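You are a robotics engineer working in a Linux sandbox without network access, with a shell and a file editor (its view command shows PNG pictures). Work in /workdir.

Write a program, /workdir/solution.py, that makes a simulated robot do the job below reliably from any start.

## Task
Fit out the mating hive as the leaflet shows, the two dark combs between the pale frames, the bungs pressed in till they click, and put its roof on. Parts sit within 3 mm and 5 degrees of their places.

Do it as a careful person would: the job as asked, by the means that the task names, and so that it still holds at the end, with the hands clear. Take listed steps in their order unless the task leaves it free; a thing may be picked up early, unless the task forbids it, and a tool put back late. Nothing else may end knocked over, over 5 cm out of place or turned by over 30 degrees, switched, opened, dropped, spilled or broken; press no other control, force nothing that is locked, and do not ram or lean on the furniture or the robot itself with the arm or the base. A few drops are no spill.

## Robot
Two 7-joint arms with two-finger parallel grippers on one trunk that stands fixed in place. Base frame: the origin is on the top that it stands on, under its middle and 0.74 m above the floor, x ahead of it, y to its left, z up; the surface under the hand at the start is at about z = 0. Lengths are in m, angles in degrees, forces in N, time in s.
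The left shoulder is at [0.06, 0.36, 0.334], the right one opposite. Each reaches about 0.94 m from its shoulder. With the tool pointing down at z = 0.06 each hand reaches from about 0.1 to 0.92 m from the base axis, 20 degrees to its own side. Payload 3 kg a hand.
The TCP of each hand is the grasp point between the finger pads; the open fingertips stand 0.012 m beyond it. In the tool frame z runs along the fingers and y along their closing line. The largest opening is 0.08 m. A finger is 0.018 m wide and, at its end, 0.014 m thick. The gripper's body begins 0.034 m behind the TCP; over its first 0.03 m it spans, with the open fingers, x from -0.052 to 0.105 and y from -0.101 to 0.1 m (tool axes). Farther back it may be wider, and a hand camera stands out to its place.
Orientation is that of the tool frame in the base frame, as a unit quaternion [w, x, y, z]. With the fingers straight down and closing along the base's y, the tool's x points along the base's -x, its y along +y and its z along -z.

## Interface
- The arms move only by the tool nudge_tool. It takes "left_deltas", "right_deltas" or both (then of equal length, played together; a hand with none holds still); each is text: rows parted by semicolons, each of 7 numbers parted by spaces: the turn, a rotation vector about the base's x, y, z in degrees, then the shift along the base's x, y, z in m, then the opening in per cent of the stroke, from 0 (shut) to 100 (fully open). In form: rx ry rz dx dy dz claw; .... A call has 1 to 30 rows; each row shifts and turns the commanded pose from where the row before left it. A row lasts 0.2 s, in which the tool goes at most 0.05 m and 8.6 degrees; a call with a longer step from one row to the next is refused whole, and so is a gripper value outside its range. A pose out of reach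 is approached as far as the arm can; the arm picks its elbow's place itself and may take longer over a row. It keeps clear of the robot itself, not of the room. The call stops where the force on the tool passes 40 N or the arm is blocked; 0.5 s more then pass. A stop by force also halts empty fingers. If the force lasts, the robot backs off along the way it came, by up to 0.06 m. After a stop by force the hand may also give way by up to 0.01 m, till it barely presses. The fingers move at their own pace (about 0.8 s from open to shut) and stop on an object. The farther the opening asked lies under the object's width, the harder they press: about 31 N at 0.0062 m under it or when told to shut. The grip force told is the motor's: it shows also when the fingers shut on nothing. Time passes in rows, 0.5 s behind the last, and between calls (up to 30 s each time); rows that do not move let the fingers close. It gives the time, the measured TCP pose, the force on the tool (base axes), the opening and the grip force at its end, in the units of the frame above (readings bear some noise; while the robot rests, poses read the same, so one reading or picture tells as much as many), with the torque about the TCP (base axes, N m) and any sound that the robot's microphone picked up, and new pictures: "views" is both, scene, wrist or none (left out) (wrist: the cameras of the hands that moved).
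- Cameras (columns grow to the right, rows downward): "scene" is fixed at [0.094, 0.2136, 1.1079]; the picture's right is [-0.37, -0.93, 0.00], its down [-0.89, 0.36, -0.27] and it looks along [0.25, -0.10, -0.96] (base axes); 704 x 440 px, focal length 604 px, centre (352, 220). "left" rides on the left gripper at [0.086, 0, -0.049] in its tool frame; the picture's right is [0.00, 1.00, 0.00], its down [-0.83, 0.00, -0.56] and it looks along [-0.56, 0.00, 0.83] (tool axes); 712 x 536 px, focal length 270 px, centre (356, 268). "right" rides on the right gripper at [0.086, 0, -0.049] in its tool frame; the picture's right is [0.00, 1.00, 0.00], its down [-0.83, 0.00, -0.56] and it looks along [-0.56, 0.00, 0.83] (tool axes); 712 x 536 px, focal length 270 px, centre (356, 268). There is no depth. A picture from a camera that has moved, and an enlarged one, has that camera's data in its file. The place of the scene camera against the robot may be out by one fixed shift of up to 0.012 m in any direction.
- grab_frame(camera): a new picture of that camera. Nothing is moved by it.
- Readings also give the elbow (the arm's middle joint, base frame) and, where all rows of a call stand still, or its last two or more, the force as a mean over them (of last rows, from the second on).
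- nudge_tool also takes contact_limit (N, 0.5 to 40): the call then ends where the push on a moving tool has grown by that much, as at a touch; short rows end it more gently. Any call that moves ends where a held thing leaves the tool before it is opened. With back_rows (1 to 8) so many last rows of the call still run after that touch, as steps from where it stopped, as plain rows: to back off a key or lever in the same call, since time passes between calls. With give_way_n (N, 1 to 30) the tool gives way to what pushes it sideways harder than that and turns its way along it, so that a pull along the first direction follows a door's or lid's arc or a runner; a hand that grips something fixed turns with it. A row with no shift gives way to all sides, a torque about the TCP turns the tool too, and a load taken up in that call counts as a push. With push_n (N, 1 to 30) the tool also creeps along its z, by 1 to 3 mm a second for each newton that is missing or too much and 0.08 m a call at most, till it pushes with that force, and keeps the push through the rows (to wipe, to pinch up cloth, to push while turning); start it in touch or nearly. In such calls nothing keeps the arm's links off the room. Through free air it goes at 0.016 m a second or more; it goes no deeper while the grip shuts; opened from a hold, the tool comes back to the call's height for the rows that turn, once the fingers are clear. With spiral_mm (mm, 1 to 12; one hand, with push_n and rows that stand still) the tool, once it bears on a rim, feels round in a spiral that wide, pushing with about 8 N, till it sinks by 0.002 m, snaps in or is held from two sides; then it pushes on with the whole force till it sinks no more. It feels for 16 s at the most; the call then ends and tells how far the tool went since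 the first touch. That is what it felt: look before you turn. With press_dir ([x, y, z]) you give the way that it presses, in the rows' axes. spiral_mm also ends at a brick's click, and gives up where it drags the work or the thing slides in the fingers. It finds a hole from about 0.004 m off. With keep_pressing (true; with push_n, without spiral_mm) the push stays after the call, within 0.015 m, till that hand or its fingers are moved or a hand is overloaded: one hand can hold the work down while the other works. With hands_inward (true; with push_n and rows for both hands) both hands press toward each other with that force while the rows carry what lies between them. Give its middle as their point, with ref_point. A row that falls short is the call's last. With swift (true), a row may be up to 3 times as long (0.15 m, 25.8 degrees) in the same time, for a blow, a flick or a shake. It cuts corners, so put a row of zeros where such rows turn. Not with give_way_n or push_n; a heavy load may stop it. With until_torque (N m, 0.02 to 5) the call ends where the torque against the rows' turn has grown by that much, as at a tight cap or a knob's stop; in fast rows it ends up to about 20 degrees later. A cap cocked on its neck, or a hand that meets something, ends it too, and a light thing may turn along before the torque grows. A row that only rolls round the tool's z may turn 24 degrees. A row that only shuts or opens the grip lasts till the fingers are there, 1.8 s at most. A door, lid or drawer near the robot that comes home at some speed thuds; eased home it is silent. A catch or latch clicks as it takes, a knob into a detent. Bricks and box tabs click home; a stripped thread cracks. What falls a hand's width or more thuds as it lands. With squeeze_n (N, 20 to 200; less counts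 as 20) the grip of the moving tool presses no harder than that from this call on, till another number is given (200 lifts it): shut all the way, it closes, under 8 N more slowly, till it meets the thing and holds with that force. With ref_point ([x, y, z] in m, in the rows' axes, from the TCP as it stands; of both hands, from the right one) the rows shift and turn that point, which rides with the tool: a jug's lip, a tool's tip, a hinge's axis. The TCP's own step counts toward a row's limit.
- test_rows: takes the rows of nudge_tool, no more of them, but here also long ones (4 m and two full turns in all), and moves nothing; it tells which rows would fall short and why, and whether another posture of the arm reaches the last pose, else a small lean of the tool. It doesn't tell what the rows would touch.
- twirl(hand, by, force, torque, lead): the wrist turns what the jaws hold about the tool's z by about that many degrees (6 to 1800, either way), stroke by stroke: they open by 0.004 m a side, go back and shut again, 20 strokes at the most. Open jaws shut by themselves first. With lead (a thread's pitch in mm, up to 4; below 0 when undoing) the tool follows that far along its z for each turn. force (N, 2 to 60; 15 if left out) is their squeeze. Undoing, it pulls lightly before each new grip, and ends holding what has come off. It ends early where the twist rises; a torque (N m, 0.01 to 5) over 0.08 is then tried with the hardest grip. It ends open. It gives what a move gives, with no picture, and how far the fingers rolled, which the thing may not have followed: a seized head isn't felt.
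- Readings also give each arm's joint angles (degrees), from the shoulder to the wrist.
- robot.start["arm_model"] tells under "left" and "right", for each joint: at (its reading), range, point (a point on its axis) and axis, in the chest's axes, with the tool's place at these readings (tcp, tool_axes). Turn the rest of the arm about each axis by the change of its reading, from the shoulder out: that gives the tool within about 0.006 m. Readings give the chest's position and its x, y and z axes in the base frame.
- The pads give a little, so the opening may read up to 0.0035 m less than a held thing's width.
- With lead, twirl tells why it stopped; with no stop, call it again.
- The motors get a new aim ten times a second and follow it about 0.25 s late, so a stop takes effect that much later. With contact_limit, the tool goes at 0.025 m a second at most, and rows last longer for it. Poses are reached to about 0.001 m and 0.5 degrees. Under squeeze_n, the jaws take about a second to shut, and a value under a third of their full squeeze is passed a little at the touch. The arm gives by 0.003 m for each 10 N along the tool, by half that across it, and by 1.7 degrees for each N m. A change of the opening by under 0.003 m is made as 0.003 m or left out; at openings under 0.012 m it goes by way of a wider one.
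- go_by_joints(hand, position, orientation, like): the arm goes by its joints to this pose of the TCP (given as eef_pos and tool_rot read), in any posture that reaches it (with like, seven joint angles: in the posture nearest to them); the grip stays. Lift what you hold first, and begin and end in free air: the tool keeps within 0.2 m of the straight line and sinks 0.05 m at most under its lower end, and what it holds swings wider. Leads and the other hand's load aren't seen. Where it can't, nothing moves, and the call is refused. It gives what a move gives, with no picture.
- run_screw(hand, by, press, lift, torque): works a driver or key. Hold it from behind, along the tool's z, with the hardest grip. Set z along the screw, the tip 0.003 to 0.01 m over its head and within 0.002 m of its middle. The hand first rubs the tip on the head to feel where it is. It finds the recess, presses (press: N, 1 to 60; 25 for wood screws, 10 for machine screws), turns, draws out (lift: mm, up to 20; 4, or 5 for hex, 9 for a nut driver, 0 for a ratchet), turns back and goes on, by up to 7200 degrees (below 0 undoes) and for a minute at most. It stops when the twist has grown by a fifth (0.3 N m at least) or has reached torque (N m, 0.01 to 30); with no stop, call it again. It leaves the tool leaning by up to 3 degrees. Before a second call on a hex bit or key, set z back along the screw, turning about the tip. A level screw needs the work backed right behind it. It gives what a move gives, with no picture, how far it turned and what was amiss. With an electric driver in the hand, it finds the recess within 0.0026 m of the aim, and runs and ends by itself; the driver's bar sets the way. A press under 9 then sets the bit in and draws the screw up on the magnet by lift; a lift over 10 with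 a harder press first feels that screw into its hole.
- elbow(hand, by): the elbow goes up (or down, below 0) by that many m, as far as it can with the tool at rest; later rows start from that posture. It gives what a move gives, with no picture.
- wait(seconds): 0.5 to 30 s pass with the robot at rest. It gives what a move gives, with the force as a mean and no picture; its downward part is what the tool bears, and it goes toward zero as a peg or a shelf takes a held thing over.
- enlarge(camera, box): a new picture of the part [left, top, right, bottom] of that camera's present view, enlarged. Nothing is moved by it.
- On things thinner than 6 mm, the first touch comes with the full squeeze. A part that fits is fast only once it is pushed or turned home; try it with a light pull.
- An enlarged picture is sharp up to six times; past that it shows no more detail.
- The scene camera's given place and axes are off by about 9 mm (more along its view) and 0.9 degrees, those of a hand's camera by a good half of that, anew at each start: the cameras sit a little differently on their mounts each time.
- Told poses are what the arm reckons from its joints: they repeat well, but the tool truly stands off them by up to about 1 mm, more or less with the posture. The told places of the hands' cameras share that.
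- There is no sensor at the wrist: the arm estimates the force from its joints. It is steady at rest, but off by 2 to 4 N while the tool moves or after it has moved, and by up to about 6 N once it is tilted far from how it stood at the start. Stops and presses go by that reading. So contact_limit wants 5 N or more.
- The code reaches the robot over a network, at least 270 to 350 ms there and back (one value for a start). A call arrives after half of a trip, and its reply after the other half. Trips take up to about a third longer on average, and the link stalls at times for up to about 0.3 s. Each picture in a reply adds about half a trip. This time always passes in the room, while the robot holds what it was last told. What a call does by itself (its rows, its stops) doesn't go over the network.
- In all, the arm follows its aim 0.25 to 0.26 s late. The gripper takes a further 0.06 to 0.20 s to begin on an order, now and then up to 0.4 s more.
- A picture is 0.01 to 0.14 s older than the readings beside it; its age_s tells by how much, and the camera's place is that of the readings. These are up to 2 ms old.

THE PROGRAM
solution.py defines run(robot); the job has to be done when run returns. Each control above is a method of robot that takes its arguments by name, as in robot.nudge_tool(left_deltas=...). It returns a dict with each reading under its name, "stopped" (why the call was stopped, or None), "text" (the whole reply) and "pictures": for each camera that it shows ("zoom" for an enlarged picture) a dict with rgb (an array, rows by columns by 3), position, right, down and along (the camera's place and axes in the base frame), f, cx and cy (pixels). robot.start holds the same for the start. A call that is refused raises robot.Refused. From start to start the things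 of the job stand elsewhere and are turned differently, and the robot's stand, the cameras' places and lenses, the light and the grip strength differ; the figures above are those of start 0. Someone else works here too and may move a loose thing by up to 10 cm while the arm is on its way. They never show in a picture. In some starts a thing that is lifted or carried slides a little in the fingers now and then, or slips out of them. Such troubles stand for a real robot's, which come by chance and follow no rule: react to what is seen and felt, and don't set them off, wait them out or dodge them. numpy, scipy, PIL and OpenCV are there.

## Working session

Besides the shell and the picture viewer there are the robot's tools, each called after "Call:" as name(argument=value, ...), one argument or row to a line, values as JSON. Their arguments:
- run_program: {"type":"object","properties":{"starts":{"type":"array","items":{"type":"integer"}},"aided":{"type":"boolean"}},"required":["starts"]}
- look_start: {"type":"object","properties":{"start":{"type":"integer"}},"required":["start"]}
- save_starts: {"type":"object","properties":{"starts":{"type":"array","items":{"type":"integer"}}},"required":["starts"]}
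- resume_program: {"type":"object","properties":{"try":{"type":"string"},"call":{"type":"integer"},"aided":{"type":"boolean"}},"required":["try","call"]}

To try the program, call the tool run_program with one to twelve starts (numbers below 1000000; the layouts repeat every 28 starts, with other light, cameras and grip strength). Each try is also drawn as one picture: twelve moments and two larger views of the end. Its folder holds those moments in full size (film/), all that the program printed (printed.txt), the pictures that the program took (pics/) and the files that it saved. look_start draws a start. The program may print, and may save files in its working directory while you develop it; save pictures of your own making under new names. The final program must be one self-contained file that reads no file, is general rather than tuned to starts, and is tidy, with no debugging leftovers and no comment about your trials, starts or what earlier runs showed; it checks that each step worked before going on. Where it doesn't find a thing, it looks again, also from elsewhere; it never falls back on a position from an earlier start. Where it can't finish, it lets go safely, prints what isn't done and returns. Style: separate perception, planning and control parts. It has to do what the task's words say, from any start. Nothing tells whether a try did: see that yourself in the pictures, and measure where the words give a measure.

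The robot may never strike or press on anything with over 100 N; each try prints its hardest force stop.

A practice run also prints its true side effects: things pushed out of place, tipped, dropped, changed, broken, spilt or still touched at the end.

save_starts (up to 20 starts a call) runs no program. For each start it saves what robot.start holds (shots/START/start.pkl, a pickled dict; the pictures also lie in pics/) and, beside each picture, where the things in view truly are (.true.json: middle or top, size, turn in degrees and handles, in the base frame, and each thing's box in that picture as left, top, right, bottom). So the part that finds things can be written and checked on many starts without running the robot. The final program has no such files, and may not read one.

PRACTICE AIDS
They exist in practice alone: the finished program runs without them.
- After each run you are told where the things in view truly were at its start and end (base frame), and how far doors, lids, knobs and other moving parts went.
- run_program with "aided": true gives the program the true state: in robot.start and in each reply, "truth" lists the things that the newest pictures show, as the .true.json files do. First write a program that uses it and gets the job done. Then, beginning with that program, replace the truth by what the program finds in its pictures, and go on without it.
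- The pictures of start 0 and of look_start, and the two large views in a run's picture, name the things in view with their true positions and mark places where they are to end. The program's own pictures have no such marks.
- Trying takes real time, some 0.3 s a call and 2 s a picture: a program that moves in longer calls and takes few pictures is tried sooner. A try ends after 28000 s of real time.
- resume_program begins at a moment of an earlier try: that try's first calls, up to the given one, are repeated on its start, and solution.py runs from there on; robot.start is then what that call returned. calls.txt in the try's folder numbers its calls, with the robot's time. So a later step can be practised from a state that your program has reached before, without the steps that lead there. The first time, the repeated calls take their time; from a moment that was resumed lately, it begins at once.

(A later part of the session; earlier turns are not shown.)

```bash
cd /workdir; for s in 198 199 201 202 205 200 204; do echo == $s; grep -B14 -m1 "other way round" runs/032_start$s/log.txt | grep -E "fit|grab" | cut -c1-170; done; cat src/c_vision.py
```

```text
== 198
    fit GATE s=2 sup=0.97 n=58 d=[-0.4  -0.41  0.03] r=[-0.24 -0.15  0.05] -> [ 559.8 -121.5  275.6] [ -0.52 -26.03 119.82]
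#40 t=101.8 grab_frame right
    fit GATE s=2 sup=0.86 n=159 d=[ 0.98 -0.74 -1.33] r=[ 0.21 -0.31 -0.08] -> [ 559.8 -119.7  274.7] [ -0.27 -26.34 119.72]
    fit GATE s=4 sup=0.77 n=153 d=[ 0.47 -0.17  0.38] r=[-0.13 -0.15  0.32] -> [ 581.  -158.   364.2] [179.75 -26.2  119.37]
    fit GATE s=4 sup=0.92 n=121 d=[-0.46  0.17  0.37] r=[0.13 0.1  0.32] -> [ 581.  -158.   364.2] [-179.76   26.24  -60.63]
    fit GATE s=4 sup=0.83 n=139 d=[-0.28  0.05 -0.39] r=[ 0.13 -0.12 -0.34] -> [ 559.7 -119.3  274.5] [  0.23  26.23 -60.65]
#42 t=103.8 grab_frame right
    fit GATE s=2 sup=0.85 n=145 d=[ 0.33 -0.01 -0.24] r=[ 0.09 -0.01  0.18] -> [ 559.6 -119.3  274.7] [ -0.28 -26.35 119.93]
    fit GATE s=4 sup=0.74 n=139 d=[ 0.23 -0.02  0.12] r=[-0.02 -0.18 -0.03] -> [ 581.2 -157.8  364.3] [179.69 -26.17 119.96]
    fit GATE s=4 sup=0.92 n=108 d=[-0.15  0.02  0.07] r=[ 0.01  0.04 -0.03] -> [ 581.3 -157.9  364.3] [-179.7    26.31  -60.03]
    fit GATE s=4 sup=0.83 n=126 d=[-0.08  0.   -0.12] r=[ 0.01 -0.06  0.04] -> [ 559.6 -119.2  274.6] [  0.31  26.28 -60.02]
== 199
#39 t=103.1 grab_frame right
    fit GATE s=2 sup=0.72 n=92 d=[ 0.96 -0.17 -1.85] r=[-0.21 -1.43  0.11] -> [360.1 -32.9 280. ] [  0.16 -39.46 -90.24]
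    fit GATE s=8 sup=0.73 n=93 d=[ 1.   -0.14 -1.87] r=[-0.21 -1.5   0.27] -> [360.1 -32.9 280. ] [  0.03 -39.53 -90.03]
    fit GATE s=14 sup=0.73 n=94 d=[ 1.02 -0.07 -1.89] r=[-0.18 -1.53  0.5 ] -> [360.2 -33.  280. ] [ -0.14 -39.56 -89.74]
#42 t=107.4 grab_frame left
    fit GATE s=2 sup=0.88 n=152 d=[ 0.99 -0.19  1.34] r=[ 0.15 -0.62  0.04] -> [360.1 -33.1 281.9] [  0.27 -40.08 -90.19]
    fit GATE s=4 sup=0.82 n=146 d=[-0.39  0.08 -0.45] r=[ 0.06  0.2  -0.09] -> [359.7  31.9 358.5] [-179.74  -40.28  -90.08]
    fit GATE s=4 sup=0.98 n=114 d=[ 0.36 -0.08 -0.42] r=[-0.06 -0.18 -0.08] -> [359.7  31.8 358.5] [179.74  40.26  89.91]
    fit GATE s=4 sup=0.88 n=134 d=[ 0.05 -0.02  0.43] r=[-0.05  0.18  0.09] -> [360.1 -32.8 282.2] [-0.25 40.26 89.92]
== 201
#35 t=91.6 grab_frame right
    fit GATE s=2 sup=0.81 n=116 d=[-0.85  0.28 -1.42] r=[-0.01  0.77  0.09] -> [ 499.8 -101.6  279.7] [ -0.1  -37.38 -89.84]
#38 t=96.4 grab_frame left
    fit GATE s=2 sup=0.80 n=157 d=[1.09 1.41 0.18] r=[ 0.41 -0.72  0.02] -> [ 500.6 -102.4  280.1] [  0.3  -38.1  -89.82]
    fit GATE s=4 sup=0.82 n=157 d=[0.64 1.69 1.36] r=[ 0.48 -1.15  0.15] -> [ 500.9 -101.4  280.7] [  0.26 -38.53 -89.66]
    fit GATE s=4 sup=0.71 n=150 d=[-0.31 -0.14 -0.44] r=[-0.08  0.13  0.28] -> [500.2 -38.6 359.1] [-179.59  -38.66  -90.02]
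    fit GATE s=4 sup=0.90 n=119 d=[ 0.29  0.13 -0.41] r=[ 0.08 -0.1   0.26] -> [500.2 -38.6 359.1] [179.6   38.63  90.  ]
    fit GATE s=4 sup=0.80 n=139 d=[ 0.11 -0.    0.39] r=[ 0.07  0.09 -0.28] -> [ 500.8 -101.   281. ] [-0.41 38.62 89.99]
== 202
#50 t=125.8 grab_frame right
    fit GATE s=2 sup=0.76 n=91 d=[-0.07 -0.18  0.02] r=[-0.05  0.13  0.12] -> [ 569.8 -237.6  278.1] [  0.44 -32.83 -90.32]
    fit GATE s=8 sup=0.77 n=92 d=[-0.05 -0.16  0.02] r=[-0.06  0.13  0.27] -> [ 569.8 -237.6  278.1] [  0.34 -32.83 -90.15]
    fit GATE s=14 sup=0.88 n=90 d=[-0.23 -0.41 -0.25] r=[-0.03  0.15 -1.41] -> [ 569.6 -237.6  277.8] [  1.45 -32.78 -92.14]
#53 t=130.3 grab_frame left
    fit GATE s=2 sup=0.84 n=153 d=[ 0.17  0.95 -0.21] r=[ 0.06 -0.54  1.07] -> [ 570.2 -238.2  277.8] [  0.79 -33.31 -90.93]
    fit GATE s=4 sup=0.80 n=146 d=[-0.33 -0.06 -0.23] r=[ 0.01  0.1  -0.32] -> [ 569.8 -182.8  361.4] [-179.41  -33.41  -90.55]
    fit GATE s=4 sup=0.93 n=114 d=[ 0.33  0.07 -0.23] r=[-0.01 -0.14 -0.28] -> [ 569.8 -182.8  361.4] [179.39  33.46  89.41]
    fit GATE s=4 sup=0.82 n=132 d=[ 0.07 -0.09  0.22] r=[-0.01  0.14  0.28] -> [ 570.3 -238.   278. ] [-0.61 33.46 89.41]
== 205
#71 t=180.5 grab_frame right
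    fit GATE s=2 sup=0.83 n=111 d=[ 1.35  0.59 -1.98] r=[-0.04 -4.01  0.  ] -> [ 500.1 -243.2  280.7] [ -0.08 -41.95 -90.03]
#74 t=185.2 grab_frame left
    fit GATE s=2 sup=0.88 n=156 d=[ 0.8  -0.76 -0.35] r=[ 0.02 -0.37 -0.1 ] -> [ 499.2 -244.2  280.8] [  0.02 -42.32 -90.16]
    fit GATE s=4 sup=0.76 n=148 d=[ 0.02 -0.06  0.02] r=[-0.05  0.01  0.11] -> [ 499.5 -176.9  354.8] [-179.93  -42.34  -90.31]
    fit GATE s=4 sup=0.98 n=114 d=[-0.    0.06  0.01] r=[ 0.04 -0.03  0.1 ] -> [ 499.5 -176.8  354.8] [179.93  42.36  89.69]
    fit GATE s=4 sup=0.84 n=133 d=[-0.05  0.02  0.  ] r=[ 0.04  0.04 -0.1 ] -> [ 499.2 -244.2  280.9] [-0.07 42.36 89.7 ]
== 200
#50 t=126.5 grab_frame right
    fit GATE s=2 sup=0.92 n=129 d=[-0.39 -0.1  -0.39] r=[-0.16 -0.31 -0.38] -> [ 580.  -157.2  274.3] [ -0.16 -22.65 -60.27]
#53 t=130.6 grab_frame left
    fit GATE s=2 sup=0.81 n=154 d=[ 0.78 -0.52 -0.08] r=[ 0.13 -0.25 -0.12] -> [ 580.  -157.9  274. ] [  0.03 -22.9  -60.4 ]
    fit GATE s=4 sup=0.74 n=147 d=[-0.29  0.   -0.17] r=[0.03 0.73 0.03] -> [ 560.5 -123.8  366.1] [-179.92  -23.63  -60.44]
    fit GATE s=4 sup=0.93 n=116 d=[ 0.31 -0.   -0.18] r=[-0.04 -0.81  0.05] -> [ 560.5 -123.8  366.2] [179.91  23.71 119.55]
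    fit GATE s=4 sup=0.84 n=134 d=[-1.13 -0.07  0.21] r=[-0.05  0.84 -0.04] -> [ 580.5 -158.7  274.6] [ -0.09  23.74 119.55]
== 204
    fit GATE s=14 sup=0.74 n=130 d=[-0.24  0.83  0.39] r=[-0.31  0.5   0.62] -> [578.9  16.2 275.5] [ -0.32 -22.51  60.54]
#54 t=140.8 grab_frame right
    fit GATE s=2 sup=0.86 n=152 d=[ 0.65  0.35 -0.96] r=[ 0.2  -0.71 -0.01] -> [579.4  17.3 275.1] [  0.   -23.19  60.01]
    fit GATE s=4 sup=0.81 n=145 d=[-0.59  0.21 -0.33] r=[ 0.19  0.24 -0.42] -> [559.6 -17.5 367.1] [-179.99  -23.43   60.47]
    fit GATE s=4 sup=0.93 n=114 d=[ 0.67 -0.23 -0.38] r=[-0.18 -0.28 -0.44] -> [559.6 -17.6 367.1] [-180.     23.47 -119.51]
    fit GATE s=4 sup=0.85 n=132 d=[ 0.12 -0.1   0.27] r=[-0.17  0.22  0.43] -> [579.2  17.2 275.3] [   0.01   23.41 -119.52]
#56 t=143.0 grab_frame right
    fit GATE s=2 sup=0.82 n=138 d=[0.01 0.23 0.54] r=[ 0.15 -0.15 -0.03] -> [579.1  17.3 275.6] [  0.16 -23.34  59.98]
    fit GATE s=4 sup=0.75 n=131 d=[-0.23  0.1  -0.08] r=[ 0.1   0.08 -0.31] -> [559.5 -17.4 367.4] [-179.88  -23.42   60.32]
    fit GATE s=4 sup=0.90 n=100 d=[ 0.24 -0.11 -0.09] r=[-0.08 -0.1  -0.41] -> [559.5 -17.5 367.4] [ 179.93   23.44 -119.58]
    fit GATE s=4 sup=0.79 n=118 d=[ 0.04 -0.04  0.06] r=[-0.08  0.08  0.39] -> [579.1  17.2 275.6] [  -0.07   23.42 -119.59]
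# =====================================================================================
# Perception
# =====================================================================================

# Mean and spread of each material's colour: log red / green, log blue / green and log
# brightness, all taken against the table's colour. Shiny materials have a second tone where they mirror the room.
COLOURS = {
    "table": ((0.0, 0.0, -0.15), (0.03, 0.035, 0.4)),
    "yellow": ((0.42, -0.85, -0.25), (0.06, 0.2, 0.35)),
    "liner": ((0.38, -0.25, -0.3), (0.07, 0.17, 0.4)),
    "pale": ((0.26, -0.05, 0.1), (0.04, 0.07, 0.45)),
    "pine": ((0.33, -0.06, 0.15), (0.03, 0.04, 0.25)),
    "cork": ((0.39, -0.19, -0.2), (0.045, 0.055, 0.35)),
    "brown": ((0.45, -0.22, -0.8), (0.08, 0.15, 0.45)),
    "comb": ((0.6, -0.85, -0.6), (0.06, 0.25, 0.4), (0.53, -0.38, -0.4), (0.04, 0.12, 0.2)),
    "wax": ((0.24, -0.36, 0.15), (0.03, 0.12, 0.4), (0.33, -0.55, -0.5), (0.06, 0.2, 0.4)),
    "red": ((0.85, 0.0, -0.3), (0.14, 0.06, 0.45)),
    "blue": ((-0.22, 0.55, -0.4), (0.15, 0.11, 0.45)),
    "white": ((0.145, 0.14, 0.2), (0.028, 0.035, 0.45)),
    "metal": ((0.14, 0.17, 0.1), (0.03, 0.045, 0.45), (0.24, 0.0, -0.3), (0.045, 0.085, 0.2)),
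    "paper": ((0.17, 0.14, 0.35), (0.028, 0.035, 0.3)),
}


def sample(image, pixels):
    """Bilinear values at pixel places of any array shape."""
    flat = pixels.reshape(-1, 2).astype(np.float32)
    rows = np.resize(flat, (len(flat) // 1024 + 1, 1024, 2))
    values = cv2.remap(image, rows, None, cv2.INTER_LINEAR, borderMode=cv2.BORDER_REPLICATE)
    return values.reshape((-1,) + image.shape[2:])[:len(flat)].reshape(pixels.shape[:-1] + image.shape[2:])


def log_colours(rgb):
    logs = np.log(rgb + 4.0)
    return np.stack([logs[..., 0] - logs[..., 1], logs[..., 2] - logs[..., 1], np.log(rgb.mean(-1) + 4.0)], axis=-1)


def camera_pose(picture):
    pose = shift(*picture["position"])
    axes = np.stack([picture["right"], picture["down"], picture["along"]], axis=1)
    pose[:3, :3] = Rotation.from_matrix(axes).as_matrix()
    return pose


class Camera:
    """What is learnt about one hand's camera: its offset on the mount and its colour cast."""

    def __init__(self):
        self.offset = np.zeros(6)
        self.table_colour = None


class View:
    """One picture with its camera's place."""

    def __init__(self, picture, camera, screens):
        self.camera, self.screens = camera, screens
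        self.image = cv2.GaussianBlur(picture["rgb"].astype(np.float32), (0, 0), 0.7)
        self.size = np.array(self.image.shape[1::-1])
        self.focal = picture["f"]
        self.centre = np.array([picture["cx"], picture["cy"]]) - 0.5
        self.told = camera_pose(picture)
        colours = log_colours(self.image)
        self.colours = (colours - self._table_colour(colours[::4, ::4].reshape(-1, 3))).astype(np.float16)
        self.maps = {}

    def _table_colour(self, colours):
        if self.camera.table_colour is None:
            red, blue = colours[:, 0], colours[:, 1]
            greenness = -(red + blue) * (np.abs(red - blue) < 0.35) * (red < 0.05)
            self.camera.table_colour = np.median(colours[greenness >= np.percentile(greenness, 80)], axis=0)
        table = colours[np.linalg.norm((colours - self.camera.table_colour)[:, :2], axis=1) < 0.06]
        if len(table) > 0.08 * len(colours):
            self.camera.table_colour = np.median(table, axis=0)
        return self.camera.table_colour

    @property
    def pose(self):
        return self.told @ from_twist(self.camera.offset)

    @property
    def eye(self):
        return self.pose[:3, 3]

    def project(self, points, pose=None):
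        local = apply(inverse(self.pose if pose is None else pose), points)
        return local[..., :2] / np.maximum(local[..., 2:], 1e-3) * self.focal + self.centre

    def within(self, pixels, margin=3):
        return ((pixels > margin) & (pixels < self.size - 1 - margin)).all(-1)

    def cast(self, screens):
        """Maps, of every third pixel, of the range to the screens or the robot and of the box that is met."""
        grid = np.stack(np.meshgrid(*(np.arange(0, size, 3) for size in self.size)), axis=-1)
        rays = unit(np.dstack([(grid - self.centre) / self.focal, np.ones(grid.shape[:2])]) @ self.pose[:3, :3].T)
        maps = Boxes.join([screens, self.screens]).cast(self.eye, rays.reshape(-1, 3))
        return [values.reshape(grid.shape[:2]) for values in maps]

    def cells(self, pixels):
        """The indices of pixels in such maps."""
        index = np.rint(np.clip(pixels, 0, self.size - 3) / 3).astype(int)
        return index[..., 1], index[..., 0]

    def lead(self, points, pixels, ranges):
        """How far points lie before what a map of ranges shows; below 0 they are hidden."""
        lead = ranges[self.cells(pixels)] - np.linalg.norm(points - self.eye, axis=-1)
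        return np.where(self.within(pixels), lead, -1.0)

    def likeness(self, material):
        """A map from 0 to 255 of how well each pixel suits a material."""
        if material not in self.maps:
            tones = np.array(COLOURS[material], np.float32).reshape(-1, 2, 3)
            squares = np.min([(((self.colours - mean) / deviation) ** 2).sum(-1) for mean, deviation in tones], axis=0)
            self.maps[material] = np.rint(255 / (1 + (squares / 7) ** 3)).astype(np.uint8)
        return self.maps[material]

    def suits(self, pixels, materials):
        """The likeness, from 0 to 1, at pixels; the first axis runs along the materials."""
        result = np.zeros(pixels.shape[:-1], np.float32)
        for material in set(materials):
            result[materials == material] = sample(self.likeness(material), pixels[materials == material])
        return result / 255


@dataclass
class Traces:
    """A model's visible edge points in one view, and the picture's edge strength across each."""
    view: View
    points: np.ndarray
    pixels: np.ndarray
    normals: np.ndarray
    slopes: np.ndarray
    strength: np.ndarray
    gradient: np.ndarray
    reach: int

    STEP = 0.5

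    def peaks(self, expected, window):
        """For each point the offset of the best edge near the expected offset, and its strength."""
        offsets = np.arange(-self.reach, self.reach + 1) * self.STEP
        g = self.gradient
        summit = np.zeros(g.shape, bool)
        summit[:, 1:-1] = (g[:, 1:-1] > g[:, :-2]) & (g[:, 1:-1] >= g[:, 2:])
        merit = summit * self.strength * np.exp(-0.5 * ((offsets - expected[:, None]) / window) ** 2)
        rows, best = np.arange(len(g)), np.clip(merit.argmax(1), 1, g.shape[1] - 2)
        before, here, after = g[rows, best - 1], g[rows, best], g[rows, best + 1]
        refined = np.clip(0.5 * (before - after) / np.minimum(before - 2 * here + after, -1e-6), -1, 1)
        return offsets[best] + refined * self.STEP, (summit * self.strength)[rows, best]


def trace(view, shape, pose, screens, reach):
    """Read the picture across the shape's visible edges, reach m to either side."""
    points, tangents, one, two, materials, creases = shape.edges
    rotation, eye = pose[:3, :3], view.eye
    world, one, two = apply(pose, points), one @ rotation.T, two @ rotation.T
    sight = unit(eye - world)
    facing = np.stack([(one * sight).sum(1), (two * sight).sum(1)], axis=1)
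    outline = (facing > 0).sum(1) == 1
    keep = np.where(creases, facing.max(1) > 0.03, outline) & view.within(view.project(world))
    keep &= np.abs((tangents @ rotation.T * sight).sum(1)) < 0.985
    blockers = Boxes.join([shape.screens.at(pose), view.screens, screens])
    keep[keep] = ~blockers.hide(eye, (world + (one + two) * 0.3 * MM + sight * 1.5 * MM)[keep])
    if keep.sum() < 6:
        return None
    world, outward = world[keep], (one + two)[keep]
    pixels = view.project(world)
    along = unit(view.project(world + tangents[keep] @ rotation.T * 1e-4) - pixels)
    normals = along[:, ::-1] * [-1, 1]
    flat = np.abs((one * two).sum(1))[keep] > 0.999
    outward = np.where(flat[:, None], unit(two - one)[keep], outward)
    normals *= np.sign(((view.project(world + outward * 1e-4) - pixels) * normals).sum(1, keepdims=True) + 1e-12)
    slopes = np.stack([((view.project(world + 1e-4 * d) - pixels) * normals).sum(1) / 1e-4 for d in np.eye(3)], axis=1)
    count = int(np.clip(reach * np.median(np.linalg.norm(slopes, axis=1)), 4, 70) / Traces.STEP)
    across = pixels[:, None] + np.arange(-count - 2, count + 3)[:, None] * Traces.STEP * normals[:, None]
    profile = np.mean([sample(view.image, across + side * along[:, None]) for side in (-2.0, 0.0, 2.0)], axis=0)
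    gradient = np.linalg.norm(profile[:, 4:] - profile[:, :-4], axis=2)
    inside = view.suits(across[:, 2:-2] - 2.0 * normals[:, None], materials[keep])
    strength = gradient ** 2 / (gradient ** 2 + 14.0 ** 2) * (0.5 + 0.5 * inside) * view.within(across[:, 2:-2], 1)
    return Traces(view, points[keep], pixels, normals, slopes, strength, gradient, count)


@dataclass
class Fit:
    pose: np.ndarray
    support: float = 0.0
    count: int = 0
    matches: list = field(default_factory=list)
    detail: float = 0.0  # the patches of picture in which an edge is explained, less twice those in which one is missed
    colour: float = 0.0

    @property
    def quality(self):
        return self.support * self.colour * self.count / (self.count + 8)

    @property
    def clear(self):
        return self.count >= 20 and self.support > 0.55

    @property
    def sure(self):
        return self.support > 0.65 and self.quality > 0.33

    @property
    def sharp(self):
        """Whether the edges alone settle it, whatever colour a shiny face mirrors."""
        return self.support > 0.8 and self.count >= 30

    @property
    def evidence(self):
        """Of rival poses for one shape, the one that explains more edges is the better."""
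        return (self.support - 0.5) * self.count

    def rank(self):
        return self.sure, self.evidence * self.colour


def search_twist(traces, jacobians, sigma):
    """The twist within about two sigma that lays the model's edges on the strongest picture edges."""
    random = np.random.default_rng(0)
    best, width = np.zeros(6), 1.0
    for _ in range(5):
        trials = best + width * sigma * random.standard_normal((500, 6))
        trials[0] = best
        scores = -0.01 * ((trials / sigma) ** 2).sum(1) * sum(len(j) for j in jacobians) / 6
        for t, jacobian in zip(traces, jacobians):
            blur = max(0.5, 0.15 * width * np.median(np.linalg.norm(jacobian * sigma, axis=1)) / t.STEP)
            strength = cv2.GaussianBlur(t.strength, (2 * int(3 * blur) + 1, 1), blur)
            index = np.clip(np.rint(trials @ jacobian.T / t.STEP).astype(int) + t.reach, 0, 2 * t.reach)
            scores += strength[np.arange(len(strength)), index].sum(1)
        best, width = trials[scores.argmax()], width * 0.5
    return best


def fit_edges(shape, pose, views, screens, frame, sigma, search=True):
    """Refine a pose. It may shift along and turn about the axes of frame by sigma (mm and degrees)."""
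    sigma = np.maximum(np.r_[np.array(sigma[:3]) * MM, np.radians(sigma[3:])], 1e-6)
    radius = np.linalg.norm(apply(pose, shape.boxes.corners()) - frame[:3, 3], axis=1).max()
    reach = 2.5 * (sigma[:3].max() + 0.6 * radius * sigma[3:].max())
    total, result = np.zeros(6), Fit(pose)
    for stage in range(0 if search else 1, 3):
        moved = frame @ from_twist(total) @ inverse(frame) @ pose
        traces = [t for t in (trace(v, shape, moved, screens, 3 * MM if stage else reach) for v in views) if t]
        if not traces:
            return Fit(moved)
        levers = [apply(moved, t.points) - apply(frame, total[:3]) for t in traces]
        jacobians = [np.hstack([t.slopes @ frame[:3, :3], np.cross(lever, t.slopes) @ frame[:3, :3]])
                     for t, lever in zip(traces, levers)]
        twist = np.zeros(6) if stage else search_twist(traces, jacobians, sigma)
        jacobian = np.vstack(jacobians)
        for window in (2.5, 1.5, 1.0):
            peaks = [t.peaks(j @ twist, window) for t, j in zip(traces, jacobians)]
            offsets, strength = (np.concatenate(column) for column in zip(*peaks))
            for _ in range(3):
                weight = strength / (1 + ((offsets - jacobian @ twist) / (0.6 * window)) ** 2) ** 2 / 2.0
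                information = jacobian.T @ (jacobian * weight[:, None]) + np.diag(sigma ** -2.0)
                twist = np.linalg.solve(information, jacobian.T @ (weight * offsets) - total / sigma ** 2)
        total = total + twist
        found = (np.abs(offsets - jacobian @ twist) < 1.3) * np.minimum(strength / 0.35, 1)
        matches = [(t.view, t.points, t.pixels + offset[:, None] * t.normals, t.normals, power)
                   for t, (offset, power) in zip(traces, peaks)]
        patches = np.vstack([np.c_[np.rint(match[2] / 5), np.full(len(match[2]), i)] for i, match in enumerate(matches)])
        detail = len(np.unique(patches[found > 0.5], axis=0)) - 2 * len(np.unique(patches[found <= 0.5], axis=0))
        result = Fit(frame @ from_twist(total) @ inverse(frame) @ pose, found.mean(), len(found), matches, detail)
    return result


def upright_frame(shape, pose):
    return shift(*apply(pose, shape.middle))


def adjust(fits, hive_pose):
    """The camera's offset and the hive's pose on the table that explain the edges matched in several views."""
    scales = np.r_[[5 * MM] * 3, [0.01] * 3, 0.05, 0.05, 0.7 * MM, 0.1, np.tile([0.5 * MM] * 3 + [0.0015] * 3, len(fits))]

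    def unpack(values):
        values = values * scales
        pose = shift(*hive_pose[:2, 3]) @ from_twist(np.r_[values[6:9], 0, 0, values[9]])
        return values[:6], pose @ turn("z", heading(hive_pose[:, 0])), values[10:].reshape(-1, 6)

    def residuals(values):
        offset, pose, arm_errors = unpack(values)
        rows = [values]
        for fit, arm_error in zip(fits, arm_errors):
            for view, points, pixels, normals, strength in fit.matches:
                inliers = np.abs(((view.project(apply(fit.pose, points)) - pixels) * normals).sum(1)) < 1.0
                seen = view.project(apply(pose, points), view.told @ from_twist(arm_error) @ from_twist(offset))
                rows.append(((seen - pixels) * normals).sum(1) * inliers * np.sqrt(strength))
        return np.concatenate(rows)

    return unpack(least_squares(residuals, np.zeros(len(scales)), method="lm").x)[:2]


def calibrate(camera, views, hive_pose):
    """Find a camera's offset on its mount, and the hive's pose, from several views of the hive."""
    hive_pose = shift(*hive_pose[:2, 3]) @ turn("z", heading(hive_pose[:, 0]))
    for heights, sigma in (((-9, 0, 9), (7, 7, 4, 0.6, 0.6, 1)), ((-4, 0, 4), (4, 4, 3, 0.4, 0.4, 0.6)),
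                           ((0,), (1.5, 1.5, 1.5, 0.3, 0.3, 0.3))):
        firsts = [raised(hive_pose, height * MM) for height in heights]
        fits = [max((fit_edges(HIVE, pose, [view], Boxes.of([]), upright_frame(HIVE, pose), sigma) for pose in firsts),
                    key=lambda fit: fit.support) for view in views]
        least = max(0.45, sorted(fit.support for fit in fits)[-3:][0] - 0.12)
        fits = [fit for fit in fits if fit.support > least]
        if len(fits) < 3:
            raise Trouble("the hive's edges are not clear enough to align the camera")
        camera.offset, hive_pose = adjust(fits, hive_pose)
    return hive_pose
```

```bash
cd /workdir; grep -n -E "PLAN|PRINT|STEP|====|LIES|free|best|force on|changes" runs/032_start197/log.txt | sed -n 25,140p | cut -c1-200
```

```text
124:PLAN fit excluder left cost 2.1 tilt 15  (0, 0, 102) w6  1.1s
125:STEP take
139:STEP insert
158:STEP sits_right
163:==== feeder (after call 102)
164:PLAN relay feeder left cost 5.2 tilt 15  (65, 0, 100) w3  5.6s
165:STEP take
178:STEP set_down
190:PLAN fit feeder left cost 3.2 tilt 15  (0, 0, 100) w12  1.5s
191:STEP take
204:STEP insert
224:STEP sits_right
229:==== first comb (after call 147)
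230:PLAN fit first comb left cost 2.4 tilt 15  (0, 0, 95) w20  1.9s
231:STEP take
244:STEP insert
247:PRINT first comb: the first comb slipped out of the left hand
248:STEP look_round
257:  best COMB sup=0.00 col=0.00 n=0 [0. 0. 0.] [0. 0. 0.] 0.9s
258:  free COMB sup=0.97 col=0.52 n=1186 [425.8 378.6   3.9] [26.97 -0.12 -7.54] mid [420.02 335.94  88.55] 5.2s
259:LIES first comb #167 mid [420. 336.  89.] up [0.   0.45 0.89]
260:PLAN fit first comb right cost 5.2 tilt 15  (35, 0, 95) w20  0.7s
261:STEP take
275:STEP insert
281:PRINT first comb: the hive isn't seen where it was
282:PLAN fit first comb right cost 2.3 tilt 16 FROM HAND (35, 0, 95) w20  0.1s
283:STEP insert
289:PRINT first comb: the hive isn't seen where it was
290:PLAN fit first comb right cost 2.4 tilt 16 FROM HAND (35, 0, 95) w20  0.1s
291:STEP insert
319:STEP sits_right
324:==== second comb (after call 203)
325:PLAN fit second comb left cost 2.8 tilt 15  (0, 0, 95) w20  1.5s
326:STEP take
340:STEP insert
364:STEP sits_right
369:==== first pale frame (after call 232)
370:PLAN fit first pale frame left cost 2.2 tilt 15  (0, 0, 95) w20  1.8s
371:STEP take
384:STEP insert
409:STEP sits_right
414:==== second pale frame (after call 261)
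415:PLAN fit second pale frame left cost 2.8 tilt 15  (0, 0, 95) w20  2.3s
416:STEP take
429:STEP insert
453:STEP sits_right
458:==== crown board (after call 289)
459:PLAN fit crown board left cost 1.8 tilt 15  (0, 0, 16) w14  0.6s
460:STEP preview_seat
465:STEP take
478:STEP insert
499:STEP sits_right
504:==== first bung (after call 319)
505:PLAN fit first bung left cost 2.2 tilt 15  (0, 0, 15) w34  1.7s
506:STEP take
519:PRINT first bung: the first bung slipped out of the left hand
522:STEP look_round
531:  best BUNG sup=0.83 col=0.85 n=228 [295.2 551.3  -0. ] [ 0.   -0.   10.17] 0.2s
532:  free BUNG sup=0.88 col=0.47 n=275 [304.7 557.8   6.3] [ 53.5  -33.57 -30.46] mid [296.79 551.79  12.03] 3.6s
533:LIES first bung #339 mid [297. 552.  17.] up [0.55 0.67 0.5 ]
534:PLAN slide first bung left cost 2.1 d=[-21.12  36.9  -26.31] r=[0. 0. 0.] 14.7s
535:STEP slide
545:  best BUNG sup=0.63 col=0.78 n=57 [295.9 550.6  -0.1] [ -0.    -0.   -15.49] 0.0s
546:PRINT first bung: the first bung is not where it was
549:STEP look_round
558:  best BUNG sup=0.90 col=0.85 n=216 [295.7 550.6  -0.5] [-0.   -0.01 15.77] 0.2s
559:  free BUNG sup=0.91 col=0.47 n=272 [308.9 551.5   8.8] [  57.67   52.1  -111.55] mid [298.05 550.53  12.58] 2.7s
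560:LIES first bung #354 mid [298. 551.  17.] up [-0.79  0.52  0.33]
561:PLAN slide first bung left cost 2.1 d=[-28.18 -19.94 -36.17] r=[0. 0. 0.] 9.9s
562:STEP slide
572:  best BUNG sup=0.54 col=0.82 n=57 [296.  548.5  -0.1] [-0.   -0.   -6.21] 0.0s
573:PRINT first bung: the first bung is not where it was
576:STEP look_round
585:  best BUNG sup=0.91 col=0.85 n=216 [296.5 549.1  -0.6] [ 0.01 -0.   14.96] 0.1s
586:  free BUNG sup=0.95 col=0.45 n=280 [303.6 558.4   7.1] [ 51.58 -31.5  -14.49] mid [297.74 550.56  13.16] 2.6s
587:LIES first bung #369 mid [298. 551.  16.] up [0.52 0.67 0.53]
588:PLAN relay first bung left cost 16.3 tilt -26  (0, 0, 15) w34  6.8s
589:STEP take
595:  best BUNG sup=0.75 col=0.82 n=57 [298.5 549.5  -0.2] [0.   0.   5.68] 0.0s
596:PRINT first bung: the first bung is not where it was
597:PLAN fit first bung left cost 3.0 tilt -15  (0, 0, 15) w34  2.2s
598:STEP take
606:  best BUNG sup=0.56 col=0.71 n=66 [299.6 554.    0.1] [ 0.   -0.   -2.19] 0.1s
607:PRINT first bung: the first bung is not where it was
610:STEP look_round
619:  best BUNG sup=0.89 col=0.84 n=216 [296.  551.   -0.6] [-0.   -0.    8.67] 0.2s
620:  free BUNG sup=0.98 col=0.42 n=414 [296.9 550.8  22. ] [-178.75    1.47   30.36] mid [296.5  550.83  10.55] 3.9s
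621:LIES first bung #387 mid [296. 551.  11.] up [-0.03 -0.02 -1.  ]
622:PLAN slide first bung left cost 2.1 d=[35.12 35.55 -1.68] r=[0. 0. 0.] 15.4s
623:STEP slide
635:#396 t=847.3 nudge l n=19  p=[312.7 545.7  38.3] F=[-1.8  0.7  1.4] M=[-0.08 -0.35  0.36] w=0.0 stopped in row 12 (left hand): the force on the tool passed its limit at 40 N (the readings are from
643:LIES first bung #402 mid [313. 546.  11.] up [-0.01  0.01 -1.  ]
644:PLAN fit first bung left cost 2.8 tilt 0  (0, 0, 15) w34 MEET 5.1s
645:STEP take
659:STEP hand_over
678:STEP insert
694:STEP press_home
700:STEP sits_right
705:==== second bung (after call 440)
706:PLAN fit second bung left cost 3.7 tilt 30  (0, 0, 15) w34  2.2s
707:STEP take
721:STEP insert
733:STEP press_home
735:#460 t=961.8 nudge l n=12 {'contact_limit': 36.0} p=[335.7 258.2 150.1] F=[-3.7  1.1  3.1] M=[-0.36 -0.5   0.16] w=31.8 stopped in row 9 (left hand): the force on the tool passed its limit at 43 N
740:STEP sits_right
745:==== roof (after call 465)
746:PLAN fit roof right cost 0.7 tilt -0  (0, 0, 54) w16  0.5s
747:STEP preview_seat
753:STEP take
766:STEP insert
781:STEP sits_right
785:STEP stand_clear
787:PRINT The hive is fitted out.
```

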